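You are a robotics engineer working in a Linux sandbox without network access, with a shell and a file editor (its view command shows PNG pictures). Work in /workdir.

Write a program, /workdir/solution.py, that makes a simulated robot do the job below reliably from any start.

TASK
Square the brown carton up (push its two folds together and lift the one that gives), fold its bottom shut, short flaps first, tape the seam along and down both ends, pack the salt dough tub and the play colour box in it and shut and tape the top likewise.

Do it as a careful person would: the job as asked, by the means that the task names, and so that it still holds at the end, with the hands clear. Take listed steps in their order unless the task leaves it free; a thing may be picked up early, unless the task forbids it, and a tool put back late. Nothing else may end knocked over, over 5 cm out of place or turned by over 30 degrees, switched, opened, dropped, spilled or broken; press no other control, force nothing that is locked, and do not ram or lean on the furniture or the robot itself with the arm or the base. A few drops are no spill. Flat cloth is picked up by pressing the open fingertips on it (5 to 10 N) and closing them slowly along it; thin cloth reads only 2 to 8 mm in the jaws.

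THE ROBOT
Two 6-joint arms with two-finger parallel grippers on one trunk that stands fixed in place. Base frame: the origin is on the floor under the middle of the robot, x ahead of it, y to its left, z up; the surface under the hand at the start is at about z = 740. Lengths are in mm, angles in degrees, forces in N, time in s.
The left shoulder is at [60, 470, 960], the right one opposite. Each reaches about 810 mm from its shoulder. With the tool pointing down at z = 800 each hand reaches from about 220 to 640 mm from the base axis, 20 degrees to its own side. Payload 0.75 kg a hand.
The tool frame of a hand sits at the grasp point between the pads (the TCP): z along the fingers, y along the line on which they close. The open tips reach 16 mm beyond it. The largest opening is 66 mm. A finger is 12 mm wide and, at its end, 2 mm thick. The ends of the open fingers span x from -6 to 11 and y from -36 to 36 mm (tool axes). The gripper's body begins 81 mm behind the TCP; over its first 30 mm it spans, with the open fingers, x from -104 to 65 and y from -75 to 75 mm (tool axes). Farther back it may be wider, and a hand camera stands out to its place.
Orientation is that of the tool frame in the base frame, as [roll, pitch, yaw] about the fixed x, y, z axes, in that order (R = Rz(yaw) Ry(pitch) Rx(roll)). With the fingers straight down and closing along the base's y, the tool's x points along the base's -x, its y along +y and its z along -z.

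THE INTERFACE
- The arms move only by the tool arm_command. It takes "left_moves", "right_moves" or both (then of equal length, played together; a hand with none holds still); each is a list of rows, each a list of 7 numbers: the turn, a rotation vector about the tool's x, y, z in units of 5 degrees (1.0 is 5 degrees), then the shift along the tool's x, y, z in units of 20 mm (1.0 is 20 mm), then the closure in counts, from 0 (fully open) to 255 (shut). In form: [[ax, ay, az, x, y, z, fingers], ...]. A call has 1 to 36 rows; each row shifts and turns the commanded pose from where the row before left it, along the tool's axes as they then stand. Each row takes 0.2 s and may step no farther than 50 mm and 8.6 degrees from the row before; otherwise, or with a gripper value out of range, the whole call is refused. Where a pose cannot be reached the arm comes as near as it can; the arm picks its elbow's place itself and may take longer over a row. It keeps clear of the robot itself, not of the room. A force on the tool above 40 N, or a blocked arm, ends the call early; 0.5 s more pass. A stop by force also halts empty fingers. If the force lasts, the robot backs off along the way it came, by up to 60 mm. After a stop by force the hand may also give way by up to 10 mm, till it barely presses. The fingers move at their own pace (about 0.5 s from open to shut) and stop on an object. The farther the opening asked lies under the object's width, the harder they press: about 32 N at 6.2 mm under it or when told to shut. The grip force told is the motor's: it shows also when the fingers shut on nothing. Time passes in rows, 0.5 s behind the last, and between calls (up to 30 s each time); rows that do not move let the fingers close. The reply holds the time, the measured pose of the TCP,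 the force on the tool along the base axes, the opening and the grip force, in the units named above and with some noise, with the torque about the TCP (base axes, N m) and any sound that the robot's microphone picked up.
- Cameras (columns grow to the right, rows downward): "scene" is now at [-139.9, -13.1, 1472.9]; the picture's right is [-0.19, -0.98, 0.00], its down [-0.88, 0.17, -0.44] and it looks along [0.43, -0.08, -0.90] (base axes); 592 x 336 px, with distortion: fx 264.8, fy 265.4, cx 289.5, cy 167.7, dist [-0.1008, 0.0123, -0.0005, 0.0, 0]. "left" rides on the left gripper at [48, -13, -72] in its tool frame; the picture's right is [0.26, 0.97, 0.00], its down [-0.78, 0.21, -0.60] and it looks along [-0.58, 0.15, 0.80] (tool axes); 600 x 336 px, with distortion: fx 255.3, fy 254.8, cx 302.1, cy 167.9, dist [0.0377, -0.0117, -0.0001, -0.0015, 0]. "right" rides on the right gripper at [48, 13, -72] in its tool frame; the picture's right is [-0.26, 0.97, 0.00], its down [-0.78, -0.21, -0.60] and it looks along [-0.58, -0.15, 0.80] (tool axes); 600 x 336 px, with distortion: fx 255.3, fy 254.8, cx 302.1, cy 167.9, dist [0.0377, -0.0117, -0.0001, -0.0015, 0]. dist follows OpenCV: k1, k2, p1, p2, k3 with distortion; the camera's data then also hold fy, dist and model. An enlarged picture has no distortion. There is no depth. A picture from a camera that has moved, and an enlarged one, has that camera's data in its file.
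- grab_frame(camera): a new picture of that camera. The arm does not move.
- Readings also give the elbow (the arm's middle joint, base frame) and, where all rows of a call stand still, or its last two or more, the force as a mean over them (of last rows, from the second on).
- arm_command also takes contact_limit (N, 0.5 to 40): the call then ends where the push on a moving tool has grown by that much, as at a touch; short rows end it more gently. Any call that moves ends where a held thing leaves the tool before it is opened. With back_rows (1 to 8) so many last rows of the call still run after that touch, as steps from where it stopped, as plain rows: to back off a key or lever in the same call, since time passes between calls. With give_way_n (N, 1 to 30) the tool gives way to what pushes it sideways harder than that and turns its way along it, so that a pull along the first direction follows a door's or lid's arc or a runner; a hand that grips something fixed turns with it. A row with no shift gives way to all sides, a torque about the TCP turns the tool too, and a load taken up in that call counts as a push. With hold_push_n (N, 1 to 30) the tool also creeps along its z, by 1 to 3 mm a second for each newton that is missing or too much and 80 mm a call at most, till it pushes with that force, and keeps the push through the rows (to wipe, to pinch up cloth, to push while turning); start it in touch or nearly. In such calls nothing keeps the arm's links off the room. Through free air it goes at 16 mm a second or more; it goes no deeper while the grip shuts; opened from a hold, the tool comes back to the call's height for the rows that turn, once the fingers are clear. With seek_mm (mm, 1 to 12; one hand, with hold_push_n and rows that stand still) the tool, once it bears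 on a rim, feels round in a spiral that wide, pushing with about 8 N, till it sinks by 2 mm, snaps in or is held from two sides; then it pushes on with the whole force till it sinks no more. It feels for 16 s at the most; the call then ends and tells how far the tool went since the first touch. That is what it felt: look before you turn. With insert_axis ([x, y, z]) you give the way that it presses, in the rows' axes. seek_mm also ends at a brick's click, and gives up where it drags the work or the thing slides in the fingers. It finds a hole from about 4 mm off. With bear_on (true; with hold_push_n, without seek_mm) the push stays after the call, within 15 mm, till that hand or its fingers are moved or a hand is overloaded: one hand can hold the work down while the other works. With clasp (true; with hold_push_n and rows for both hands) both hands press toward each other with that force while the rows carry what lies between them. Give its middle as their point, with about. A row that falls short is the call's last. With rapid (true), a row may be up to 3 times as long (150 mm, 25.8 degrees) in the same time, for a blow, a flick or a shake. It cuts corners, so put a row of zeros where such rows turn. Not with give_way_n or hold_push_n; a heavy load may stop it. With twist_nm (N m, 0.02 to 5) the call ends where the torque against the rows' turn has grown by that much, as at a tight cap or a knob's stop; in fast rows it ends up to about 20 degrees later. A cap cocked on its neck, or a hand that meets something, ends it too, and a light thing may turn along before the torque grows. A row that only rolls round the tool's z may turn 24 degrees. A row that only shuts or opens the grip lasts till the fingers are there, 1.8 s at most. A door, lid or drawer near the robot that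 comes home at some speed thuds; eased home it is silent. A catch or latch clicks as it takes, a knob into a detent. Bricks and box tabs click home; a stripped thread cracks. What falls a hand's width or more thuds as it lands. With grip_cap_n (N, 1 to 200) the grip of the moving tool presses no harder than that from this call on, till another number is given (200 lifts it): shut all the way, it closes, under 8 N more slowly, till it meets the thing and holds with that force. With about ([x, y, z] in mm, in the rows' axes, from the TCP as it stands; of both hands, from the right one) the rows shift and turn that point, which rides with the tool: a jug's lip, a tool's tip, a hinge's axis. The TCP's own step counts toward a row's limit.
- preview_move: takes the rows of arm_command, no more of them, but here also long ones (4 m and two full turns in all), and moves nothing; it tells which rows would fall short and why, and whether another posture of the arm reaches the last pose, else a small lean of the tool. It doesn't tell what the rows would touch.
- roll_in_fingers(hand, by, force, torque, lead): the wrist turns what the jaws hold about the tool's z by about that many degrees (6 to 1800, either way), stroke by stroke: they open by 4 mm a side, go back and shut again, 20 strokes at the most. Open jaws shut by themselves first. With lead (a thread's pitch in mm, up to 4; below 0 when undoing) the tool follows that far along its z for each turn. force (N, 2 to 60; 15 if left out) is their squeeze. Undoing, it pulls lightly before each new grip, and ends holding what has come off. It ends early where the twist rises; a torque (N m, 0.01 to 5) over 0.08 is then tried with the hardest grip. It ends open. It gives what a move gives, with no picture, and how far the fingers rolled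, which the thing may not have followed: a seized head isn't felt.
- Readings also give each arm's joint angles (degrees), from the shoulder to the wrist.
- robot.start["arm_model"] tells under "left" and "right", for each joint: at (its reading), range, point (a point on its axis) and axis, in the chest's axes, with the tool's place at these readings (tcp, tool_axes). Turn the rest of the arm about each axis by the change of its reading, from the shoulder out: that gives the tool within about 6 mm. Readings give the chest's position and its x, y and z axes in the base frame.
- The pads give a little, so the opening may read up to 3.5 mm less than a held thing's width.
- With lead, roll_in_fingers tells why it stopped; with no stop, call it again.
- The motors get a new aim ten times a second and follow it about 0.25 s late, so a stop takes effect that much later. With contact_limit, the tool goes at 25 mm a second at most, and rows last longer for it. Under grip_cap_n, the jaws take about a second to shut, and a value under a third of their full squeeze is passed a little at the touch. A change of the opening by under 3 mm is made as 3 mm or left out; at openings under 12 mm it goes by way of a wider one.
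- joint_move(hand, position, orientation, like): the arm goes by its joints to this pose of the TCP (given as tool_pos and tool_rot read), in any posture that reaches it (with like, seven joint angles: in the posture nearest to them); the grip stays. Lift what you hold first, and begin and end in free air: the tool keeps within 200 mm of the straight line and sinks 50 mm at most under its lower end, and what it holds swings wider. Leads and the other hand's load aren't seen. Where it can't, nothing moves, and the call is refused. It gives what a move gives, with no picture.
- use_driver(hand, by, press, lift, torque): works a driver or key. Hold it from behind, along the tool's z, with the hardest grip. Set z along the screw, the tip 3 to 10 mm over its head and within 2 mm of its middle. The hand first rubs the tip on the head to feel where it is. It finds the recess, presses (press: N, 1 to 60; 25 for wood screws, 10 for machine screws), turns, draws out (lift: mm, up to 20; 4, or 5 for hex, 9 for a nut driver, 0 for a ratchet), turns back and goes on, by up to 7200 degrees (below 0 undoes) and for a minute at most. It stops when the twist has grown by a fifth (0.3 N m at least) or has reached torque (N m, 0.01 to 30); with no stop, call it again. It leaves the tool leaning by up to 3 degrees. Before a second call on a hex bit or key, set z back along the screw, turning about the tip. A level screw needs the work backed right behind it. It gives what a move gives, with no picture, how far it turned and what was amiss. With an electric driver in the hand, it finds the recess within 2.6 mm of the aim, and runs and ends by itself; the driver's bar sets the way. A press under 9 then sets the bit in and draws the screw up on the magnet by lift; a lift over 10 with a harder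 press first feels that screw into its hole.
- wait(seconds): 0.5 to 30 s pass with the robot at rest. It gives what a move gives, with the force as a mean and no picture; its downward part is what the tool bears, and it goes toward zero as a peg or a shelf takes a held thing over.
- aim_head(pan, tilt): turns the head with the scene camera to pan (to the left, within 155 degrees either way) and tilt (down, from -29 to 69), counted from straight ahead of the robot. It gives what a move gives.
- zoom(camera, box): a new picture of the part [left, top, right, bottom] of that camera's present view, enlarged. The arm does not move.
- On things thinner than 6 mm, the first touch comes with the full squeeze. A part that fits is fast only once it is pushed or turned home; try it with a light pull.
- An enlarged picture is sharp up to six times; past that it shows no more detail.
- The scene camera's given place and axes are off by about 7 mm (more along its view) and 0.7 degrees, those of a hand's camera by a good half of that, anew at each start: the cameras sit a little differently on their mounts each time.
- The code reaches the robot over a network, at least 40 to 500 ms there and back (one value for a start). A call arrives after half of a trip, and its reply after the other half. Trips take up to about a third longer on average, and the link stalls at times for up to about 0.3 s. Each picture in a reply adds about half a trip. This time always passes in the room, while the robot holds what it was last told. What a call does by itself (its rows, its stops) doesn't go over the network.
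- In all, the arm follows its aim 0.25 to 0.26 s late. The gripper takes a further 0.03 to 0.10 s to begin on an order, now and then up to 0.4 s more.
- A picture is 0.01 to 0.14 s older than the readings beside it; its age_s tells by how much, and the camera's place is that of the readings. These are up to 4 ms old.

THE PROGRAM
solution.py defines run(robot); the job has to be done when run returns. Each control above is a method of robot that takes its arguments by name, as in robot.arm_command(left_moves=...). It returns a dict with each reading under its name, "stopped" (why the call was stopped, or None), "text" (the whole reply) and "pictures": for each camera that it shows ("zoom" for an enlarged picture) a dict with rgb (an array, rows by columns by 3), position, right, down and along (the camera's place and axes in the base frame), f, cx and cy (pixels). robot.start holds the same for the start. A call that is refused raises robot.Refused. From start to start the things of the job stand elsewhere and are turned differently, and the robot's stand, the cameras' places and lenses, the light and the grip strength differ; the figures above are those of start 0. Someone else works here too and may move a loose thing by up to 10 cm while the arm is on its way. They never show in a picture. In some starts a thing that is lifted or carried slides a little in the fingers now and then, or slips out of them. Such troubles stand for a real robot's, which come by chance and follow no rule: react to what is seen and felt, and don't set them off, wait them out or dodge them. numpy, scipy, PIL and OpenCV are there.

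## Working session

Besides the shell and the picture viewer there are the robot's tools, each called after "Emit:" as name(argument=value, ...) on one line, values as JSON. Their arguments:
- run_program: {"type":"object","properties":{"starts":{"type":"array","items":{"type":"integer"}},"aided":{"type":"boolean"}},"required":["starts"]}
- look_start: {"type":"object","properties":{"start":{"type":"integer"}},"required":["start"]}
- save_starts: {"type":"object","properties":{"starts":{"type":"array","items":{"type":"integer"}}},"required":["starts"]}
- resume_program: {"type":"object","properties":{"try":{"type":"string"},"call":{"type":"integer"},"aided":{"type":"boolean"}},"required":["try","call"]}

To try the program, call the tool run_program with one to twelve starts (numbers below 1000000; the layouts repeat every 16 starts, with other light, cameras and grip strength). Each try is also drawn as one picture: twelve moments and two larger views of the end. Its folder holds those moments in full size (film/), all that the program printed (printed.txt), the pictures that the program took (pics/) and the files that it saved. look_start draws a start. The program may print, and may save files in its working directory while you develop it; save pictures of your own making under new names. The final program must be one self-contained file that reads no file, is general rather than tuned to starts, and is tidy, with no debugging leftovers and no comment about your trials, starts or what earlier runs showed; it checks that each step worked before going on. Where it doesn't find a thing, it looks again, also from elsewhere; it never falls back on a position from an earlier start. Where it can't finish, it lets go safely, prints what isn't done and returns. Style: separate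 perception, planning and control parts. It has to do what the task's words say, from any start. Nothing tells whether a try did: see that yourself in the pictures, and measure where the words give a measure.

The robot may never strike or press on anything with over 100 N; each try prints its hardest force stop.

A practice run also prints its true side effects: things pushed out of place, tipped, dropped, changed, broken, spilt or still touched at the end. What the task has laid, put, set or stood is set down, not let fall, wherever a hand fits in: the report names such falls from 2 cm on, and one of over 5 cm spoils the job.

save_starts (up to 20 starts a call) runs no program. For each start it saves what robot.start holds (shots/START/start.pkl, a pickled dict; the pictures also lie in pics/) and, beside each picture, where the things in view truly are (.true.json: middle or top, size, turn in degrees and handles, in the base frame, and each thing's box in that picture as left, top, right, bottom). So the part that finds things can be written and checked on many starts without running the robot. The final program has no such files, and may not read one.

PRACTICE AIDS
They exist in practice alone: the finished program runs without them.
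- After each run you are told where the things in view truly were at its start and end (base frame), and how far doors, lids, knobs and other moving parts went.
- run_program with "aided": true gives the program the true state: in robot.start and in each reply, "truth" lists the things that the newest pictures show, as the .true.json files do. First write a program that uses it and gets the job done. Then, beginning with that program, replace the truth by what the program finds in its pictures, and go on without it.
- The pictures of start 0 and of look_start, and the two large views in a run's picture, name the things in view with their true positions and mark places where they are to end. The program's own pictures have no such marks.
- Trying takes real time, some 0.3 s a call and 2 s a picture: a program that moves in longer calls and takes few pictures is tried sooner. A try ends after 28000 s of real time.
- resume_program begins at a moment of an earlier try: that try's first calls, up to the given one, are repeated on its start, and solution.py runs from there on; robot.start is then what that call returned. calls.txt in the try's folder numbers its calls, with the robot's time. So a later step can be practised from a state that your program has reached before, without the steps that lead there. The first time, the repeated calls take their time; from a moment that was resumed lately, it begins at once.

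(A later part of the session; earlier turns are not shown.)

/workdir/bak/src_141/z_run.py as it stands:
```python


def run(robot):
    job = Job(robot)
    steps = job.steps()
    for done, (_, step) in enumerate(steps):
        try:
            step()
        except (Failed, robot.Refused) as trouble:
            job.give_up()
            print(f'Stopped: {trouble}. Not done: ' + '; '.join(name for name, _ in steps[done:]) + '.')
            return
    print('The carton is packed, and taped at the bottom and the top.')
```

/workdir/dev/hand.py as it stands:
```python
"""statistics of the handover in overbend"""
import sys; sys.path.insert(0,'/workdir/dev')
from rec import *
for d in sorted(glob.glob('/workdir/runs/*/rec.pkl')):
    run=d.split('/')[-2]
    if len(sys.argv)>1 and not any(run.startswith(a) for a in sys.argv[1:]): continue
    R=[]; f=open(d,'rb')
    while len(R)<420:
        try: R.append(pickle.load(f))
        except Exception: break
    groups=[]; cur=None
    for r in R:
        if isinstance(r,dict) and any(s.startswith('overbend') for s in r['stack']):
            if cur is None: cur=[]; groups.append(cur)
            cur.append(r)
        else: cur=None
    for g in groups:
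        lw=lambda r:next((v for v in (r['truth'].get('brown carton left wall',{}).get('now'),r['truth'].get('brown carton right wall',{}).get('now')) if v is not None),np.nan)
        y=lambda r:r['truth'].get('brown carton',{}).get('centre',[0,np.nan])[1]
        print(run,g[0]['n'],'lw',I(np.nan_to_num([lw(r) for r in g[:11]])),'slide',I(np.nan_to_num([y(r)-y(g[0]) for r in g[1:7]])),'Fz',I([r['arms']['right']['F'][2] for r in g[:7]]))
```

```bash
cd /workdir && sed -n 330,900p src/h_job.py; cat src/z_run.py
```

```text
        rig.settle(arm)
        rig.move({arm: goal * flap_pinch()}, step=4)
        self.let_go(arm, 27)
        rig.move({arm: arm.aim + 55 * Z})
        self.rest(arm)

    def stand_up(self):
        """Stand the squared carton at the taping station with its bottom up."""
        goal = self.stations.taping + RIM * Z

        def attempt(count):
            if count:
                self.carton = self.eyes.carton(goal, OPEN_END, OPEN_END)
                if self.carton is not None:
                    return True
                self.square_up()
            self.raise_carton(self.places[FLAT_CARTON], goal)
        self.persist(attempt, 5, 'the carton does not stand up')
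        del self.places[FLAT_CARTON]

    # ---- folding the flaps

    def felt(self, arm):
        """The carton's place, at the height at which this hand has felt the table."""
        return self.carton + self.floor[arm] * Z

    def drag(self, arm, side, goal):
        """Pinch the open carton's short flap at its +x or -x end, and draw the carton by it to a goal."""
        rig, start = self.rig, self.felt(arm)
        arm.closure = OPEN
        rig.travel({arm: short_flap_pinch(start, side, 0, 105)})
        rig.move({arm: short_flap_pinch(start, side, 0, 40)}, step=12)
        rig.settle(arm)
        self.taken[arm] = FLAT_CARTON, arm.aim
        rig.grip(arm, SHUT)
        self.check_hold(arm, FLAT_CARTON)
        self.carton = upright(*goal.p[:2], heading(goal), self.carton.p[2])
        route = between([start, self.felt(arm)], 30, 9)
        rig.move({arm: [short_flap_pinch(place, side, 0, 42) for place in route]}, step=8, spin=2.5)

    def leave_flap(self, arm, side, angle):
        self.let_go(arm, 40)
        clear = short_flap_pinch(self.felt(arm), side, angle, 90)
        self.rig.move({arm: [clear, clear + 30 * Z]})

    def crease_short_flaps(self, lower):
        """Pinch each short flap and bend it part way in: so it folds easily and keeps the open tube from shearing."""
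        rig, arm = self.rig, self.right
        goal = self.stations.taping * upright(0, 0, -5 * (lower == OPEN_END))
        for side in (-1, 1):
            pinch = lambda angle: short_flap_pinch(self.felt(arm), side, angle, 40)
            self.drag(arm, side, goal)
            arm.push = -8 * Z
            rig.move({arm: [pinch(angle) for angle in (0, 15, 30, 45)]}, step=8, spin=4)
            rig.call('wait', seconds=5)
            rig.move({arm: pinch(CREASED_END[0])}, step=8, spin=4)
            rig.press(arm, np.zeros(3))
            self.leave_flap(arm, side, CREASED_END[0])
        self.rest(arm)

    def fold_short_flaps(self):
        """Fold both short flaps in: the far one till it stays, while the left hand goes on holding the near one."""
        rig, left, right, carton = self.rig, self.left, self.right, self.carton

        def near(angle, reach, force=0.0):
            point, way = short_flap(1, angle, reach, -WIDTH / 2)
            left.push = carton.R @ way * force
            return at(self.felt(left)(point - 2 * way), leaning(carton, np.interp(angle, (0, 60), (35, 30)), 0, -Y))

        def far(angle, reach, force=0.0, across=-36, tilt=None, lean=0):
            point, way = short_flap(-1, angle, reach, across)
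            right.push = carton.R @ way * force
            tilt = np.interp(angle, (0, 90), (40, 25)) if tilt is None else tilt
            return at(self.felt(right)(point), leaning(carton, -tilt, lean, X))

        left.closure, right.closure = OPEN, SHUT
        rig.travel({left: near(-35, 45) + 60 * Z, right: far(-35, 45) + 60 * Z})
        rig.move({left: near(-25, 45), right: far(-25, 45)})
        rig.settle(left, right)
        for angle, reach in ((0, 45), (20, 44), (40, 42), (60, 39), (80, 36), (93, 34)):
            force = SHORT_CREASE / reach * np.clip(0.2 + (angle - CREASED_END[0]) / 20, 0, 1)
            rig.move({left: near(angle, reach, force), right: far(angle, reach, force)}, step=8)
        for angle, across, tilt, lean in ((115, -26, 15, 4), (135, -18, 7, 8), (152, -15, 3, 10)):
            rig.move({right: far(angle, 38, SHORT_CREASE / 38, across, tilt, lean)}, step=5, spin=4)
        rig.call('wait', seconds=6)
        rig.move({left: near(93, 34, 4), right: far(120, 38, 2, -15, 7, 8)}, step=8)
        rig.move({right: [far(75, 38, 0, -15, 7, 8), far(75, 38, 0, -15, 7, 8) + 90 * Z]})
        rig.settle(left)

    def fold_long_flaps(self):
        """Fold the long flaps over the short ones, and leave the open left hand holding both."""
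        rig, left, right, carton = self.rig, self.left, self.right, self.carton

        def shut_finger(angle, reach, force=0.0):
            point, way = long_flap(1, angle, reach, 32)
            right.push = carton.R @ way * force
            return at(self.felt(right)(point), leaning(carton, -28, np.interp(angle, (0, 60), (15, 27)), Y))

        def outer_finger(angle, reach, force=0.0):
            left.push = carton.R @ long_flap(-1, angle, reach, 0)[1] * force
            return flap_holder(self.felt(left), angle, reach)

        for opening in (51, 36):
            left.closure = closure(opening)
            rig.move({left: [left.aim + carton.R @ Y * 7] * 2})
        rig.travel({right: shut_finger(-25, 58) + 60 * Z})
        rig.move({right: shut_finger(-20, 58)})
        rig.settle(right)
        holding = left.push
        for angle, reach in ((0, 58), (15, 58), (30, 56), (45, 54), (60, 51), (75, 48), (90, 46)):
            goal = shut_finger(angle, reach, LONG_CREASE / reach * min(1, 0.15 + angle / 20))
            left.push = holding - right.push * (1, 1, 0)
            rig.move({right: goal, left: left.aim}, step=8)
            lag = (goal(TIP) - right.point()) @ unit(right.push)
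            if lag > (3 if np.linalg.norm(right.force) > 23 else 9):
                raise Stopped('a long flap has jammed')
        rig.press(right, -15 * Z)
        left.push = np.zeros(3)
        rig.grip(left, closure(50))
        left.closure = OPEN
        rig.move({left: [left.aim + 40 * Z, outer_finger(-10, 54)]}, step=12)
        for angle, reach in ((0, 54), (15, 53), (30, 51), (45, 46), (60, 40), (75, 33), (90, 28)):
            goal = outer_finger(angle, reach, LONG_CREASE / max(reach, 40) * min(1, 0.15 + angle / 20))
            right.push = -15 * Z - left.push * (1, 1, 0)
            rig.move({left: goal, right: right.aim}, step=8)
        rig.press(left, -14 * Z)
        right.push = np.zeros(3)
        rig.move({right: right.aim + carton.R @ vec(-10, 20, 40)})
        rig.press(left, -20 * Z)
        self.rest(right)

    def flaps_held(self):
        return abs(self.felt(self.left).inverse()(self.left.point())[2] - LID - 2) < 9

    def hold_flaps(self, lower):
        """Press the half risen long flaps shut again, from above, with the open left hand."""
        rig, left = self.rig, self.left
        self.carton = self.eyes.carton(self.carton, SHUT_END, lower) or self.carton
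        left.closure, pose = OPEN, flap_holder(self.felt(left), 90, 37)
        rig.travel({left: pose + 90 * Z})
        rig.settle(left)
        for rise, force in ((35, 3), (15, 8), (0, 14), (0, 20)):
            left.push = -force * Z
            rig.move({left: pose + rise * Z}, step=6)
        if not self.flaps_held():
            raise Stopped('the flaps do not shut')

    def fold_flaps(self, lower):
        """Shut the upper end, short flaps first; lower tells how the other end is. The left hand stays on it."""
        def attempt(count):
            if count:
                self.back_off(*self.arms)
            else:
                self.crease_short_flaps(lower)
            self.see_carton(CREASED_END, lower)
            self.fold_short_flaps()
            self.fold_long_flaps()
            return self.flaps_held()
        self.persist(attempt, 4, 'the flaps do not shut')

    # ---- taping

    def topple_gun(self, gun):
        """Tip the gun over from its edge."""
        path, self.right.closure = toppling(self.room(GUN), gun, self.gun_home), SHUT
        self.rig.travel({self.right: path[0]})
        self.rig.move({self.right: path[1] + 50 * Z})
        self.rig.move({self.right: path[1]}, step=8, contact_limit=20)
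        self.rig.move({self.right: path[2]}, step=7)

    def fetch_gun(self, gun):
        """Upend the gun by its handle, whichever side it lies on, and lay it on its side plate where it belongs."""
        rig, arm = self.rig, self.right
        (rising, sinking), arm.closure = fetching(self.room(GUN), gun, self.gun_home), closure(56)
        rig.travel({arm: rising[0] + 2 * HOVER})
        rig.move({arm: rising[0] + 45 * Z})
        rig.settle(arm)
        rig.move({arm: rising[0]}, step=8, contact_limit=20)
        self.taken[arm] = FALLEN_GUN, rising[0]
        rig.grip(arm, SHUT, grip_cap_n=12)
        self.check_hold(arm, FALLEN_GUN)
        arm.load = Load(GUN_WEIGHT)
        rig.move({arm: rising[1:]}, step=15)
        rig.move({arm: arm.aim + 30 * Z}, step=10, grip_cap_n=200)
        rig.travel({arm: sinking[0] + 45 * Z}, step=15)
        rig.move({arm: sinking[:2]}, step=10)
        arm.load = Load(0.5 * GUN_WEIGHT)
        rig.move({arm: sinking[2:]}, step=12, grip_cap_n=12)
        self.let_go(arm, 50)

    def find_gun(self):
        """Find the gun. If it has fallen, first lay it on its side plate again, near where it belongs."""
        def attempt(_):
            self.rig.swing(self.right, posture('right', ASIDE))
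            gun = self.eyes.fallen_gun()
            if gun is None and self.left.push.any():
                self.back_off(self.left)
                gun = self.eyes.fallen_gun()
            self.rig.swing(self.right, REST['right'])
            if gun is None or gun.R[2, 2] > 0.9 and close_to(gun, self.gun_home, 90, 50):
                self.places[GUN] = self.gun_home if gun is None else under(gun)
                return True
            (self.topple_gun if abs(gun.R[2, 2]) < 0.5 else self.fetch_gun)(gun)
            self.rest(self.right)
        if self.gun_fell and self.gun_home is not None:
            self.persist(attempt, 9, 'the fallen tape gun cannot be picked up', self.right)
        self.gun_fell = False
        return self.find(GUN)

    def grip_gun(self):
        """Shut the right hand on the lying gun's handle. Gives where the gun lay."""
        rig, arm, place = self.rig, self.right, self.find_gun()
        for _ in range(3):
            arm.closure, aimed = closure(50), place
            rig.travel({arm: gun_grip(aimed, arm.zero) + HOVER})
            place = self.eyes.find(GUN, 'right', aimed) or self.eyes.find(GUN, near=aimed) or aimed
            if close_to(place, aimed, 15, 8):
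                place = aimed
                break
        self.places[GUN], grip = place, gun_grip(place, arm.zero)
        rig.move({arm: grip + 30 * Z})
        rig.move({arm: grip}, step=8)
        rig.settle(arm)
        self.taken[arm] = GUN, grip
        rig.grip(arm, SHUT, grip_cap_n=200)
        self.check_hold(arm, GUN)
        return place

    def take_gun(self):
        """Grip the gun's handle, let the gun swing down about it on its toe, and bring it upright."""
        rig, arm = self.rig, self.right
        place = self.grip_gun()
        self.gun_home, self.hold, grip = self.gun_home or place, None, self.taken[arm][1]
        rig.grip(arm, SHUT, grip_cap_n=12)
        arm.load = Load(0.6 * GUN_WEIGHT)
        rig.move({arm: [gun_raised(grip, angle) for angle in np.linspace(0, GUN_HANG, 6)[1:]]}, step=15)
        rig.settle(arm)
        rig.grip(arm, SHUT, grip_cap_n=200)
        self.show_gun()

    def show_gun(self):
        """Bring the gun before the head, and see how it hangs in the fingers."""
        rig, arm, shown = self.rig, self.right, gun_shown(self.carton)
        high = lambda pose: pose + (self.carton.p[2] + 280 - pose(TIP)[2]) * Z
        arm.push, arm.trim, arm.load = np.zeros(3), np.zeros(6), Load(GUN_WEIGHT)
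        if self.hold is None:
            rig.move({arm: [arm.aim + 20 * Z, gun_lifted(arm.aim)]}, step=15)
            rig.move({arm: gun_turning(arm.aim, shown)}, spin=8)
            self.hold = gun_hold(GUN_HANG + 4)
        elif np.linalg.norm(arm.aim.p - shown.p) > 30:
            rig.move({arm: [high(arm.aim), high(shown + vec(-40, 90, 0)), shown]}, step=20, spin=5)
        self.check_hold(arm, GUN)
        self.hold = self.eyes.gun_hold(arm.pose, self.hold) or self.hold
        arm.load = Load(GUN_WEIGHT, self.hold.inverse()(GUN_CENTRE), self.hold.inverse()(ROLLER))

    def return_gun(self):
        """Set the gun on its toe where it belongs, and let it down on its side."""
        rig, arm = self.rig, self.right
        self.show_gun()
        grip, hold = gun_grip(self.gun_home, arm.zero), self.hold
        hang = np.degrees(np.arctan2(hold.R[0, 2], -hold.R[2, 2]))
        lowered = lambda angle: gun_raised(grip, angle, hold(TIP))
        rig.move({arm: gun_turning(arm.aim, gun_lifted(lowered(hang)))}, spin=8)
        rig.move({arm: [lowered(hang) + 30 * Z, lowered(hang - 2)]}, step=12)
        arm.load = Load(0.6 * GUN_WEIGHT)
        rig.move({arm: lowered(hang - 6)}, step=8, grip_cap_n=12)
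        rig.move({arm: [lowered(angle) for angle in np.linspace(hang - 6, 4, 5)[1:]]}, step=12)
        arm.load = Load()
        rig.move({arm: lowered(0)}, step=4)
        self.let_go(arm, 50)
        self.rest(arm)

    def tidy_gun(self):
        """Put the gun back, and see that it lies where it belongs."""
        def attempt(count):
            if self.right not in self.taken:
                if close_to(self.find_gun(), self.gun_home, 18 + 5 * count, 9 + 3 * count):
                    return True
                self.take_gun()
            self.return_gun()
        self.persist(attempt, 6, 'the tape gun is not back in its place')

    def roll(self, along, height, lean, forward=0.0, down=0.0, step=6):
        """Take the gun's roller to a place at the seam, pressing forward and down. Gives where it seems to be."""
        left, right, carton = self.left, self.right, self.felt(self.right)
        right.push = carton.R @ vec(forward, 0, -down)
        paths = {right: taping_gun(carton, along, height, lean) * self.hold}
        if left.push.any():
            left.push, paths[left] = carton.R @ vec(-0.6 * forward, 0, left.push[2]), left.aim
        self.rig.move(paths, step=step, spin=4)
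        return (carton.inverse() * right.pose * self.hold.inverse())(ROLLER)

    def catch_tape(self):
        """Press the tape's end on the far wall and roll it up toward the edge.

        Gives where the wall seems to be under a light and under a firm push, which the gun yields to."""
        rig, roll = self.rig, self.roll
        for lean, force in ((-18, 7), (-24, 8), (-18, 10)):
            roll(-WALL - 15, -5, lean, step=10)
            rig.settle(self.right)
            light = roll(-WALL, -5, lean, 4)[0]
            firm = min(roll(light, -2, lean, force)[0], -WALL + 8)
            rig.heard = ''
            firm = roll(firm, 30, -18, force)[0]
            if 'rip' in rig.heard.split('snap')[-1]:
                rig.heard = ''
                return light, firm
            roll(-WALL - 15, 30, -18)
        raise Stopped('the tape does not catch on the wall')

    def tape_far_edge(self, light, firm):
        """Roll the tape up the far wall and over its edge. Gives the height at which the roller seems to run on top."""
        roll, onto = self.roll, light + 30
        edge = next((height for height in range(41, 80, 4) if roll(firm - 2, height, -18, 6)[0] > firm + 4), 80)
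        roll(light + 4, edge + 10, -12, 3)
        for height in range(edge + 12, 100, 5):
            if roll(onto, height, -4, 1)[0] > onto - 9:
                break
        top = roll(onto, max(edge - 2, LID + 4), 2, 0.5, 4)[2]
        top = roll(onto, top, 8, 1, 12)[2]
        if not LID - 9 < top < LID + 28:
            raise Stopped('the roller does not get on top')
        return top

    def roll_on_top(self, along, top, lean, force):
        """Roll on along the seam. Gives the height at which the roller seems to run; None beyond the near edge."""
        reached, aside, height = self.roll(along, top, lean, 2 if lean < 20 else 1, force)
        if reached > 95 and height < top - 5:
            return None
        if abs(aside) > 22 or abs(height - top) > 14:
            raise Stopped('the roller has left the seam')
        return height if lean < 30 else top

    def make_way(self):
        """Take the left hand off the seam, and hold the carton down beside it."""
        rig, left, carton = self.rig, self.left, self.carton
        holder, left.push = side_holder(self.felt(left)), np.zeros(3)
        rig.move({left: left.aim + carton.R @ vec(20, -10, 45)})
        left.closure = SHUT
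        rig.move({left: [holder + carton.R @ vec(35, -30, 40), holder + 12 * Z]})
        rig.settle(left)
        for force in (8, 22):
            left.push = -force * Z
            rig.move({left: holder}, step=5)

    def tape_seam(self, wall, top):
        """Roll the tape along the seam and round the near edge. Gives the height at which the roller seemed to run."""
        for along in (-55, -30):
            top = self.roll_on_top(along, top, 8, 12)
        self.make_way()
        for way, lean, force in ((122, 8, 12), (162, 14, 13), (193, 26, 13), (191, 44, 9), (191, 58, 8),
                                 (201, 58, 9), (210, 58, 9), (219, 58, 8), (228, 58, 7)):
            height = self.roll_on_top(wall + way, top, lean, force)
            if height is None:
                break
            top = height
        return top

    def tape_near_end(self, top):
        """Roll the tape down the near wall from just under its edge. True if the tape has not torn till there.

        The gun swings down in the fingers as it is pressed on this wall, so the hand rises meanwhile."""
        roll = self.roll
        for landing in (top - 18, top - 24, top - 30):
            roll(WALL + 4, landing, 60)
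            self.rig.settle(self.right)
            wall = roll(WALL - 2, landing + 2, 60, -3)[0]
            for rise in (8, 12):
                wall = roll(wall - 2, landing + rise, 60, -6)[0] if wall > WALL - 22 else wall
            if wall > WALL - 22:
                break
            roll(WALL + 4, top, 60)
        else:
            raise Stopped('the roller does not get on the near wall')
        roll(wall, top - 30, 60, -6)
        whole = 'snap' not in self.rig.heard
        roll(wall, top - 50, 60, -6)
        return whole

    def lay_tape(self):
        """Roll the tape up the far end, along the seam and down the near end, and cut it. True if it is whole."""
        rig, left = self.rig, self.left
        light, firm = self.catch_tape()
        whole = self.tape_near_end(self.tape_seam(light, self.tape_far_edge(light, firm)))
        for along, height, lean in ((WALL + 8, 10, 58), (150, 25, 48), (160, 90, 30)):
            self.roll(along, height, lean)
        left.push = np.zeros(3)
        rig.move({left: [left.aim + 25 * Z, left.aim + self.carton.R @ vec(40, -130, 80)]})
        self.rest(left)
        return whole

    def ready_gun(self, lower):
        """Hold the flaps shut with the left hand, and bring the gun before the far end with the right one."""
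        def attempt(_):
            if self.gun_fell:
                self.find_gun()
            if not self.left.push.any():
                self.hold_flaps(lower)
            self.carton = self.eyes.shut_carton(self.carton, lower)
            self.take_gun()
            self.roll(-190, 30, 0, step=15)
            return True
        self.persist(attempt, 6, 'the tape gun does not stay in the hand', self.right)

    def taped(self):
        """Whether tape shows along the seam and down both ends."""
        if not self.eyes.seam_taped(self.carton):
            return False
        poses = {arm: end_viewpoint(self.carton, arm.hand) for arm in self.arms}
        self.left.closure = self.right.closure = OPEN
        self.rig.travel({arm: pose + 60 * Z for arm, pose in poses.items()})
        self.rig.move(poses)
        shows = all(self.eyes.end_taped(self.carton, hand) for hand in HANDS)
        self.rest(*self.arms)
        return shows

    def tape(self, lower):
        """Tape the shut flaps, and again if the tape has torn or does not show."""
        def attempt(_):
            self.ready_gun(lower)
            whole = self.lay_tape()
            self.tidy_gun()
            self.carton = self.eyes.shut_carton(self.carton, lower)
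            return whole and self.taped()
        self.persist(attempt, 6, 'the tape does not hold')

    # ---- moving the carton between both hands

    def clasp(self, clasp, share=0.0, out=0.0, rise=0.0, drift=None, **options):
        """Take both hands to their places in a clasp, pressing toward each other with a share of its force."""
        paths = {}
        for arm in self.arms:
            arm.push = -SIDE[arm.hand] * share * clasp.force * clasp.middle.R[:, 0]
            paths[arm] = clasp.pose(arm.hand, out) + (self.floor[arm] + rise) * Z + (drift[arm] if drift else 0)
        self.rig.move(paths, **options)

    def spread(self, clasp):
        """How much farther apart than they are aimed the clasping hands stand."""
        left, right = (arm.point() - arm.aim(TIP) for arm in self.arms)
        return (left - right) @ clasp.middle.R[:, 0]

    def carry(self, route):
        """Take the carton along a route of clasps, making up for how the arms trail; stop if it gets away."""
        arms, clasp = self.arms, route[0]
        self.left.closure = self.right.closure = closure(clasp.opening)
        self.rig.travel({arm: clasp.pose(arm.hand, 35) + 120 * Z for arm in arms})
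        self.clasp(clasp, out=25, rise=20)
        self.clasp(clasp, out=15)
        self.rig.settle(*arms)
        for share in (0.2, 0.6, 1):
            self.clasp(clasp, share, step=4)
        drift = {arm: np.zeros(3) for arm in arms}
        for clasp in route[1:] if abs(self.spread(clasp)) < 14 else ():
            self.clasp(clasp, 1, drift=drift, step=10, spin=5, ease=False)
            if self.spread(clasp) < -16:
                break
            apart = clasp.middle.R[:, 0] * self.spread(clasp) / 2
            for arm in arms:
                drift[arm] = 0.4 * drift[arm] - 0.6 * (arm.point() - arm.aim(TIP) - SIDE[arm.hand] * apart)
        self.clasp(clasp, 0.3, drift=drift)
        self.clasp(clasp, out=18, rise=5, drift=drift, step=5)
        self.clasp(clasp, out=35, rise=TABLE + 210 - clasp.middle.p[2])
        self.rest(*arms)

    def see_carton(self, upper, lower, *elsewhere):
        """Find the standing carton again, where it was or at other places where it may be."""
        for place in (*elsewhere, self.carton):
            seen = self.eyes.carton(place, upper, lower)
            if seen is not None:
                self.carton = seen
                return seen
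        raise Failed('the carton is not to be seen standing')

    def bring(self, station, upper, lower, leeway=0.0):
        """Bring the standing carton to a station: by a flap if its top is open, else between both hands."""
        def attempt(count):
            carton, slack = self.see_carton(upper, lower, *[station][:count]), leeway + min(12 + 6 * count, 30)
            if close_to(carton, station, slack, slack / 2):
                return True
            if upper == SHUT_END:
                return self.carry(shifting_route(carton, station))
            hand, side = dragging_hand(carton, station)
            arm = self.rig.arms[hand]
            self.drag(arm, side, station)
            self.rig.settle(arm, within=3)
            self.leave_flap(arm, side, 0)
            self.rest(arm)
        self.persist(attempt, 6, 'the carton does not come along')

    def flip(self):
        """Turn the carton over between both hands."""
        station, height = flipping_place(Room(self.map, self.places), self.stations.packing)

        def attempt(count):
            if count and not self.eyes.seam_taped(self.see_carton(SHUT_END, OPEN_END)):
                return self.see_carton(OPEN_END, SHUT_END)
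            self.bring(station, SHUT_END, OPEN_END)
            self.carry(flipping_route(self.carton, height))
        self.persist(attempt, 5, 'the carton does not turn over')

    # ---- packing

    def stow(self, thing):
        """Set the tub or the box on the carton's floor."""
        rig, arm = self.rig, self.left
        self.pick(arm, thing, [PACKING[thing]])
        rig.move({arm: [arm.aim + 15 * Z, arm.aim + OVER_RIM]}, step=15)
        self.see_carton(OPEN_END, SHUT_END)
        pose = stowing(self.felt(arm), thing)
        rig.travel({arm: pose + OVER_RIM}, step=20)
        rig.move({arm: pose + 75 * Z}, step=15)
        rig.settle(arm)
        self.set_down(arm, pose)
        self.let_go(arm, min(66, arm.opening + 13))
        rig.move({arm: [arm.aim + 30 * Z, arm.aim + OVER_RIM - 30 * Z]}, step=12)
        arm.closure = OPEN
        self.rest(arm)

    def pack(self, thing):
        """Put the tub or the box into the carton, and see that it is there."""
        def attempt(count):
            carton = self.see_carton(OPEN_END, SHUT_END)
            if count and self.eyes.inside(thing, carton):
                return True
            self.park(thing)
            if packing_ease(self.room(thing), thing, self.places[thing]) < 5:
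                self.bring(self.packing_station(thing, self.places[thing])[0], OPEN_END, SHUT_END)
            self.stow(thing)
        self.persist(attempt, 6, f'the {thing.name} does not get into the carton')
        del self.places[thing]

    def steps(self):
        """The steps in their order, each with its name."""
        return [('look round', self.calibrate), ('find the things', self.survey), ('make room', self.make_room),
                ('slide the carton into reach', self.slide_carton), ('square the carton up', self.square_up),
                ('stand it on its head', self.stand_up), ('fold its bottom shut', lambda: self.fold_flaps(OPEN_END)),
                ('tape its bottom', lambda: self.tape(OPEN_END)), ('turn it over', self.flip),
                ('pack the tub', lambda: self.pack(TUB)), ('pack the box', lambda: self.pack(BOX)),
                ('bring it back', lambda: self.bring(self.stations.taping, OPEN_END, SHUT_END, 12)),
                ('fold its top shut', lambda: self.fold_flaps(SHUT_END)), ('tape its top', lambda: self.tape(SHUT_END))]


def run(robot):
    """Do the whole job; where a step fails for good, let go and tell what is left undone."""
    job = Job(robot)
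    steps = job.steps()
    for done, (_, step) in enumerate(steps):
        try:
            step()
        except Exception as trouble:
            job.give_up()
            print(f'Stopped: {trouble}. Not done: ' + '; '.join(name for name, _ in steps[done:]) + '.')
            return
    print('The carton is packed, and taped at the bottom and the top.')
```

```bash
cd /workdir && cat src/b_control.py
```

```text
# ======================================================================== control

OPEN, SHUT = 0, 255
RESTING_FORCE, SINKING_FORCE = vec(0, 0, -1.7), 4.5


def closure(opening):
    return int(SHUT * (1 - opening / 66))


class Load:
    """What a hand carries: its weight, and in the tool frame its centre of mass and where it bears on the work."""

    def __init__(self, weight=0.0, centre=(0, 0, 0), point=(0, 0, 0)):
        self.weight, self.centre, self.point = weight * Z, vec(*centre), vec(*point)

    def wrench(self, R, push):
        """The force and the twist that the tool must exert to carry the load and make it push."""
        return push + self.weight, (np.cross(R @ self.point, push) + np.cross(R @ self.centre, self.weight)) / 1000


class Arm:
    """What the program knows of one arm: its aim, its command and the play in its joints."""

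    load = Load()

    def __init__(self, hand, reading):
        self.hand, self.zero = hand, np.zeros(6)
        self.read(reading)
        self.closure, self.push = OPEN if self.opening > 60 else SHUT, np.zeros(3)
        self.rebase()

    def read(self, reading):
        get = lambda name: np.array(reading[f'{self.hand}_{name}'], float)
        told = Pose(get('tool_pos'), Rotation.from_euler('xyz', get('tool_rot'), degrees=True).as_matrix())
        self.force, self.opening = get('wrist_force'), float(get('opening'))
        self.q = get('joint angles')[[0, 1, 3, 4, 5, 6]] * MIRROR[self.hand] + self.zero
        self.pose = forward(self.hand, self.q)[0] * self.told(self.q).inverse() * told

    def told(self, q):
        """The pose that the motors tell, and must be told, when the joints truly stand at q."""
        return forward(self.hand, q - self.zero)[0]

    def yielding(self, q):
        return yielding(self.hand, q, *self.load.wrench(forward(self.hand, q)[0].R, self.push))

    def felt_command(self):
        """Where the command must stand, to judge by the measured pose and the motors' force."""
        q = self.measured_joints()
        return self.told(q + yielding(self.hand, q, RESTING_FORCE - self.force)[0])

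    def measured_joints(self):
        q = inverse(self.hand, self.pose, self.q)
        return self.q if q is None else q

    def rebase(self, command=None):
        """Aim at the measured pose, after the robot has set its command by itself."""
        self.aim, self.q_aim, self.trim = self.pose, self.measured_joints(), np.zeros(6)
        self.command, self.unsure = command or self.felt_command(), command is None
        lead, friction = self.yielding(self.q_aim)
        q = inverse(self.hand, self.command, self.q_aim)
        self.play = np.zeros(6) if q is None else np.clip(wrap(q + self.zero - self.q_aim - lead) / friction, -1, 1)

    def row_to(self, aim):
        """One row that brings the tool to aim, allowing for load and friction in the joints."""
        q = inverse(self.hand, within_reach(self.hand, aim), self.q_aim)
        self.play = np.clip(self.play + wrap(q - self.q_aim) / 0.15, -1, 1)
        self.aim, self.q_aim = aim, q
        lead, friction = self.yielding(q)
        return self.row(self.told(q + lead + friction * self.play + self.trim))

    def row(self, command):
        """The row that takes the command there, or as far that way as a row may go."""
        step = self.command.inverse() * command
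        shift, spin = step.p, rotvec(step.R)
        shift = shift * min(1, 49.5 / max(np.linalg.norm(shift), 1e-9))
        spin = spin * min(1, 8.5 / max(np.linalg.norm(spin), 1e-9))
        self.command = self.command * Pose(shift, turn(spin))
        return [*map(float, spin / 5), *map(float, shift / 20), int(self.closure)]

    def point(self, local=TIP):
        return self.pose(local)


class Rig:
    """The robot's two arms and its cameras."""

    def __init__(self, robot):
        self.robot = robot
        self.arms = {hand: Arm(hand, robot.start) for hand in HANDS}
        self.left, self.right = self.arms['left'], self.arms['right']
        self.reply = self.readings = robot.start
        self.heard = ''

    def call(self, name, **arguments):
        self.reply = getattr(self.robot, name)(**arguments)
        self.heard += self.reply['text'].partition('heard:')[2].partition('\n')[0]
        if 'left_tool_pos' in self.reply:
            self.readings = self.reply
            for arm in self.arms.values():
                arm.read(self.reply)
        return self.reply

    def set_zeros(self, calibration):
        for hand, arm in self.arms.items():
            arm.zero = calibration.joints(hand)
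            arm.read(self.readings)
            arm.rebase(arm.command)

    def swing(self, arm, pose):
        """Go to a pose by the joints, through free air."""
        q = inverse(arm.hand, within_reach(arm.hand, pose))
        command = arm.told(q + arm.yielding(q)[0])
        self.call('joint_move', hand=arm.hand, position=command.p.tolist(),
                  orientation=Rotation.from_matrix(command.R).as_euler('xyz', degrees=True).tolist(),
                  like=np.insert(q * MIRROR[arm.hand], 2, 0).tolist())
        if self.reply['stopped']:
            self.recover(arm)
            raise Stopped('a swing was stopped')
        arm.rebase(command)

    def move(self, paths, step=30.0, spin=6.0, ease=True, **options):
        """Lead one arm or both through lists of poses, in step with each other."""
        paths = {arm: [path] if isinstance(path, Pose) else list(path) for arm, path in paths.items()}
        legs = max(len(path) for path in paths.values())
        last = {arm: arm.aim for arm in paths}
        moments = []
        for leg in range(legs):
            goal = {arm: path[min(leg, len(path) - 1)] for arm, path in paths.items()}
            length = max(max(np.linalg.norm(goal[arm].p - last[arm].p) / step,
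                             np.linalg.norm(rotvec(last[arm].R.T @ goal[arm].R)) / spin) for arm in paths)
            count = max(1, int(np.ceil(length - 1e-6)))
            shares = list(np.arange(1, count + 1) / count)
            if ease and leg == legs - 1 and length * step / count > 12:
                shares.insert(-1, 1 - 0.2 / count)
            moments += [{arm: last[arm].toward(goal[arm], share) for arm in paths} for share in shares]
            last = goal
        for first in range(0, len(moments), 36):
            self.play(moments[first:first + 36], **options)

    def travel(self, goals, **options):
        """Go straight to far poses, each wrist turning the way round that its joints allow."""
        paths = {}
        for arm, goal in goals.items():
            q = inverse(arm.hand, within_reach(arm.hand, goal))
            paths[arm] = [at(arm.aim(TIP) + (goal(TIP) - arm.aim(TIP)) * share,
                             forward(arm.hand, arm.q_aim + (q - arm.q_aim) * share)[0].R)
                          for share in (1 / 3, 2 / 3, 1)]
        self.move(paths, **options)

    def play(self, moments, **options):
        """Send one call's worth of aims."""
        rows = {f'{arm.hand}_moves': [arm.row_to(moment[arm]) for moment in moments] for arm in moments[0]}
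        reply = self.call('arm_command', **rows, **options)
        if reply['stopped']:
            self.recover(*moments[0])
            raise Stopped(reply['stopped'])
        for arm in moments[0]:
            if f'{arm.hand} hand out of reach' in reply['text']:
                aim = arm.aim
                arm.rebase()
                if np.linalg.norm(arm.aim.p - aim.p) > 40:
                    raise Stopped('a hand fell short of its aim')

    def recover(self, *moved):
        """Take up the commands again after a stop. A hand that was only holding something down presses again."""
        others_reset = "row's line" not in self.reply['stopped']
        for arm in self.arms.values():
            aim = arm.aim
            if arm in moved or others_reset:
                arm.rebase()
            if arm not in moved and others_reset and arm.push.any():
                self.call('arm_command', **{f'{arm.hand}_moves': [arm.row_to(aim) for _ in range(2)]})

    def resync(self, arm):
        """In free air, tell the arm its command anew if a stop has left that uncertain."""
        if arm.unsure:
            self.swing(arm, arm.aim)

    def settle(self, *arms, within=1.5, tries=3):
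        """Trim the joints till the tool rests where it is aimed."""
        for _ in range(tries):
            off = [arm for arm in arms if np.linalg.norm(arm.point() - arm.aim(TIP)) > within]
            if not off:
                break
            for arm in off:
                error = wrap(arm.q_aim - arm.measured_joints())
                wrong = np.abs(error) > 0.07
                back = wrong & (error * arm.play < 0)
                arm.trim += np.where(wrong, error, 0)
                arm.play = np.where(back, np.sign(error) * 0.7, arm.play)
            self.play([{arm: arm.aim for arm in off}])

    def grip(self, arm, closure, **options):
        arm.closure = closure
        self.call('arm_command', **{f'{arm.hand}_moves': [[0, 0, 0, 0, 0, 0, int(closure)]]}, **options)
        return arm.opening

    def press(self, arm, push):
        """Stand still and exert this force."""
        arm.push = np.array(push, float)
        self.move({arm: [arm.aim, arm.aim]})

    def touch(self, arm, depth, force=3.5):
        """Sink straight down, by depth at the most, till the tool meets something. True if it did."""
        friction_to_come = max(0.0, SINKING_FORCE - arm.push[2] - arm.force[2])
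        rows = [arm.row(arm.command - 4 * Z) for _ in range(int(np.ceil(depth / 4)))]
        reply = self.call('arm_command', **{f'{arm.hand}_moves': rows}, contact_limit=force + friction_to_come)
        stopped = reply['stopped']
        if not stopped:
            arm.rebase(arm.command)
        elif "row's line" in stopped:
            arm.rebase(arm.command + (arm.felt_command().p - arm.command.p) * Z)
        else:
            arm.rebase()
        arm.unsure = True
        return bool(stopped)
```

```bash
cd /workdir && python3 dev/hand.py 140 141 142 143; grep -n "def top_presser" -A14 src/g_plan.py;  grep -n "def fold_prop" -A22 src/g_plan.py; grep -n "SQUEEZE" -B2 -A3 src/g_plan.py; grep -n "def raised" -A8 src/*.py; cat dev/rec.py
```

```text
140_start19 148 lw 84,85,95,95,95,104,113,122,132,135,135 slide 0,0,1,1,1,1 Fz 2,6,6,5,6,6,9
140_start21 263 lw 86,85,37,37,37,37,37,37,37,37,37 slide -1,32,32,32,32,32 Fz 5,-3,1,0,0,0,3
140_start21 294 lw 90,90,99,99,99,108,116,125,135,135,135 slide 0,1,1,1,1,1 Fz 7,0,7,5,5,5,8
140_start26 135 lw 85,85,94,94,94,103,112,120,129,135,135 slide -1,1,1,1,1,1 Fz 1,1,3,4,5,4,9
140_start38 105 lw 86,86,95,95,95,104,113,122,133,135,135 slide 0,1,1,1,1,1 Fz 4,3,6,6,7,5,9
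140_start73 152 lw 86,86,95,96,96,105,113,122,132,135,135 slide 0,0,0,0,0,0 Fz 2,6,6,6,6,6,9
141_start16 133 lw 87,86,95,96,96,105,113,122,131,135,135 slide 0,1,1,1,1,1 Fz 4,6,4,5,5,4,6
141_start17 132 lw 87,87,97,97,97,105,114,124,133,135,135 slide 0,0,0,0,0,0 Fz 2,10,7,6,6,5,8
141_start18 183 lw 88,88,97,97,97,106,114,124,135,135,135 slide 0,1,1,1,1,1 Fz 7,10,5,6,6,7,9
141_start20 117 lw 86,87,97,97,97,106,114,123,132,135,135 slide 0,0,0,0,0,0 Fz 3,9,6,6,6,5,8
141_start29 177 lw 91,91,100,100,100,109,117,125,134,135,135 slide 0,1,1,1,1,2 Fz 4,8,3,4,4,3,4
141_start37 162 lw 88,88,97,97,97,106,114,123,133,135,135 slide 0,0,1,1,1,1 Fz 7,9,4,5,5,6,8
142_start103 218 lw 88,87,96,96,96,105,114,123,132,135,135 slide 0,0,0,0,0,0 Fz 4,8,5,4,5,4,8
142_start104 117 lw 86,86,96,97,97,105,114,122,132,135,135 slide 0,1,1,1,1,1 Fz 3,8,6,6,6,6,8
142_start105 152 lw 86,86,93,94,94,102,110,119,128,135,135 slide 0,7,7,7,7,7 Fz 1,7,3,4,3,4,8
142_start106 165 lw 86,85,95,96,96,104,113,122,133,135,135 slide 0,0,0,0,0,0 Fz 7,11,6,7,7,7,10
142_start107 153 lw 87,87,96,97,97,106,114,123,132,135,135 slide 0,1,1,1,1,1 Fz 4,10,6,6,5,5,8
142_start108 105 lw 86,85,95,95,95,104,112,122,134,135,135 slide 0,0,0,0,0,0 Fz 6,10,6,8,7,8,10
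142_start109 147 lw 88,87,97,97,97,106,114,123,133,135,135 slide 0,0,0,0,0,0 Fz 4,8,6,6,6,4,8
142_start110 219 lw 86,86,95,96,96,105,113,122,131,135,135 slide 0,1,1,1,1,1 Fz 3,8,4,4,5,4,7
143_start111 139 lw 86,86,93,94,94,102,111,120,129,135,135 slide 0,6,6,6,6,6 Fz 1,5,3,3,4,3,6
143_start112 135 lw 87,87,96,97,97,105,114,122,132,135,135 slide 0,0,0,0,0,0 Fz 4,6,4,4,3,4,8
143_start113 133 lw 84,85,94,94,94,103,112,120,130,135,135 slide 0,2,2,2,2,2 Fz 1,8,3,3,3,4,7
143_start114 136 lw 87,87,96,96,97,105,114,123,133,135,135 slide 0,1,1,1,1,1 Fz 7,10,6,6,6,5,8
143_start115 136 lw 85,86,95,96,96,104,113,122,131,135,135 slide 0,0,0,0,0,0 Fz 2,7,5,4,4,5,8
143_start116 116 lw 86,87,96,96,96,105,114,124,135,135,135 slide 0,0,0,0,0,0 Fz 4,10,6,7,6,6,9
143_start117 134 lw 87,87,96,97,97,106,114,122,134,135,135 slide 0,0,0,0,0,0 Fz 8,11,7,8,7,6,10
143_start118 104 lw 88,88,97,98,98,106,115,126,135,135,135 slide 0,0,0,0,0,0 Fz 6,10,7,6,5,7,7
143_start121 164 lw 85,84,36,36,36,36,36,36,36,36,36 slide 0,32,32,32,32,32 Fz 1,4,0,0,0,0,4
143_start121 193 lw 84,83,39,39,39,39,39,39,39,39,39 slide 0,10,10,10,10,10 Fz 0,4,-1,0,1,0,4
143_start121 222 lw 82,82,39,39,39,39,39,39,39,39,39 slide 0,19,19,19,19,19 Fz 0,2,-1,0,1,0,3
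143_start121 250 lw 80,78,40,40,40,40,40,40,40,40,40 slide 0,4,4,4,4,4 Fz 0,2,0,0,0,-1,3
143_start121 279 lw 78,74,74,40,40,40,40,40,40,40,40 slide 0,31,24,24,24,24 Fz -1,-1,1,0,0,0,3
143_start121 325 lw 77,66,68,68,68,68,73,42,42,42,42 slide 2,8,8,9,29,42 Fz -2,0,-2,-2,-1,0,1
233:def top_presser(place, angle, rise):
234-    """The open right hand with its inner fingertip on top of the lying carton."""
235-    yaw, lean, pitch = (np.interp(angle, (87, 100, 125), values) for values in ((0, 0, 30), (3, -6, -6), (20, 25, 35)))
236-    R = place.R @ about_z(yaw) @ turn((lean, 0, 0)) @ stance(0, pitch)
237-    return at(place(vec(-6, -38, 2 * BOARD + rise) + raised(angle)), R, INNER)
238-
239-
240-def flap_pinch():
241-    """The right hand's pose on the long flap at -y of the standing carton, in the carton's frame."""
242-    return at((-15, -WIDTH / 2 - BOARD / 2, HEIGHT / 2 + 39), about_y(-25) @ DOWN)
243-
244-
245-def as_standing(place):
246-    """The frame that the squared, lying carton has when it stands, its end toward the robot being the upper one."""
247-    return place * Pose((0, 0, WIDTH / 2 + BOARD), np.column_stack([Y, -Z, -X]))
221:def fold_prop(place, y, z, angle):
222-    """The shut left hand at the lying carton's left fold, leaning away from walls that stand at angle."""
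223-    return at(place(0, y, z), place.R @ turn((-np.interp(angle, (30, 75), (36, 45)), 0, 0)) @ DOWN)
224-
225-
226-def fold_lifter(place, angle, height, out, rise):
227-    """The open right hand with its outer fingertip at the right fold, which it meets at height while that lies flat."""
228-    below = BOARD + raised(FLAT)[2] - height + np.interp(angle, (15, 45, 75), (0, 3, 5))
229-    point = vec(0, -LENGTH / 2 - 1 - 2.5 * sind(angle) - out, BOARD - below + rise) + raised(angle)
230-    return at(place(point), place.R @ turn((12, 0, 0)) @ stance(0, np.interp(angle, (30, 80), (0, 20))), OUTER)
231-
232-
233-def top_presser(place, angle, rise):
234-    """The open right hand with its inner fingertip on top of the lying carton."""
235-    yaw, lean, pitch = (np.interp(angle, (87, 100, 125), values) for values in ((0, 0, 30), (3, -6, -6), (20, 25, 35)))
236-    R = place.R @ about_z(yaw) @ turn((lean, 0, 0)) @ stance(0, pitch)
237-    return at(place(vec(-6, -38, 2 * BOARD + rise) + raised(angle)), R, INNER)
238-
239-
240-def flap_pinch():
241-    """The right hand's pose on the long flap at -y of the standing carton, in the carton's frame."""
242-    return at((-15, -WIDTH / 2 - BOARD / 2, HEIGHT / 2 + 39), about_y(-25) @ DOWN)
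243-
210-
211-# The stages of pushing the folds together: the angle that the right fold is lifted to, and the force.
212:SQUEEZE = ((8, 6), (14, 6), (14, 10), (14, 14), (14, 18), (14, 22), (20, 19), (30, 13), (45, 8.5), (60, 7), (75, 6),
213-           (87, 5.5))
214-
215-
src/g_plan.py:216:def raised(angle):
src/g_plan.py-217-    """How the top of the lying carton has moved, in its frame, when the side walls stand at angle."""
src/g_plan.py-218-    return WIDTH * vec(0, -cosd(angle), sind(angle))
src/g_plan.py-219-
src/g_plan.py-220-
src/g_plan.py-221-def fold_prop(place, y, z, angle):
src/g_plan.py-222-    """The shut left hand at the lying carton's left fold, leaning away from walls that stand at angle."""
src/g_plan.py-223-    return at(place(0, y, z), place.R @ turn((-np.interp(angle, (30, 75), (36, 45)), 0, 0)) @ DOWN)
src/g_plan.py-224-
"""rec.py run first last [flags]: the flight recorder. flags: l r (hands, in the true carton's frame; w = world), g (gun), f (flaps), c (only rows where the carton moved)"""
import sys,pickle,glob,numpy as np
from scipy.spatial.transform import Rotation
def load(run):
    f=open(sorted(glob.glob(f'/workdir/runs/{run}*'))[0]+'/rec.pkl','rb'); out=[]
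    while True:
        try: out.append(pickle.load(f))
        except EOFError: return out
def I(v): return ','.join('%d'%round(x) for x in np.ravel(v))
def box(T):
    if 'brown carton' not in T: return None
    t=T['brown carton']; y=np.radians(t['yaw']); a=np.array([np.cos(y),np.sin(y),0])
    if t['tilt']<45:
        y+=np.pi/2; return np.array(t['centre'],float),Rotation.from_rotvec([0,0,(y+np.pi/2)%np.pi-np.pi/2]).as_matrix()
    a*=np.sign(a[1]); b=np.cross([0,0,1],a); f=np.array(t['centre'])
    ins=np.array([t['centre'] for n,t in T.items() if (n.endswith(' wall') or 'inside' in n) and 'centre' in t] or [f]).mean(0); side=np.sign((ins-f)@b)
    return f+side*b*71.75,np.column_stack([a,b,[0,0,1]])
if __name__=='__main__':
    run,a,b=sys.argv[1],int(sys.argv[2]),int(sys.argv[3]); fl=sys.argv[4] if len(sys.argv)>4 else 'lr'
    T={}; last=None
    for r in load(run):
        if 'brown carton' in r['truth']: T={k:v for k,v in T.items() if 'carton' not in k or 'flap' in k}
        T.update(r['truth'])
        if not a<=r['n']<=b: continue
        B=box(T); s=f"{r['n']} {r['stack'][1 if r['stack'] and r['stack'][0].startswith(('roll','clasp')) and len(r['stack'])>1 else 0] if r['stack'] else ''}"
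        key=None
        if B: key=np.r_[B[0],np.degrees(np.arctan2(B[1][1,0],B[1][0,0]))]; s+=' B'+I(key)+('' if 'brown carton' in r['truth'] else '?')+(' t%d'%T['brown carton']['tilt'] if T['brown carton']['tilt'] not in(0,90) else '')
        if 'c' in fl:
            if last is not None and key is not None and np.abs(key-last).max()<3 and not r['stopped']: continue
            last=key
        p0,R0=(np.zeros(3),np.eye(3)) if 'w' in fl or not B else B
        for h in('left','right'):
            if h[0] in fl:
                m=r['arms'][h]; tip=m['p']+m['R'][:,2]*16; aim=m['ap']+m['aR'][:,2]*16
                s+=f" {h[0].upper()}{I(R0.T@(tip-p0))} e{I(R0.T@(tip-aim))} F{I(R0.T@m['F'])}"+(' o%d'%m['op'] if 'o' in fl else '')
        if 'k' in fl and r['hold']:
            m=r['arms']['right']; hp,hR=r['hold']; s+=' K'+I(R0.T@(m['p']+m['R']@hR.T@(np.array([141.5,-50.5,0])-hp)-p0))
        if 'g' in fl and 'red tape gun' in T: g=T['red tape gun']; s+=f" G{I(g['centre'])} y{g['yaw']:.0f} t{g['tilt']:.0f}"+('' if 'red tape gun' in r['truth'] else '?')
        if 'f' in fl: s+=' '+' '.join(''.join(w[0] for w in n.split()[2:])+'%.0f'%t['now'] for n,t in sorted(T.items()) if 'now' in t and 'carton' in n and abs(t['now'])>2.5 and abs(t['now']-90)>2)
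        print(s+(' '+r['heard'][:10] if r['heard'] else '')+(' STOP' if r['stopped'] else ''))
```

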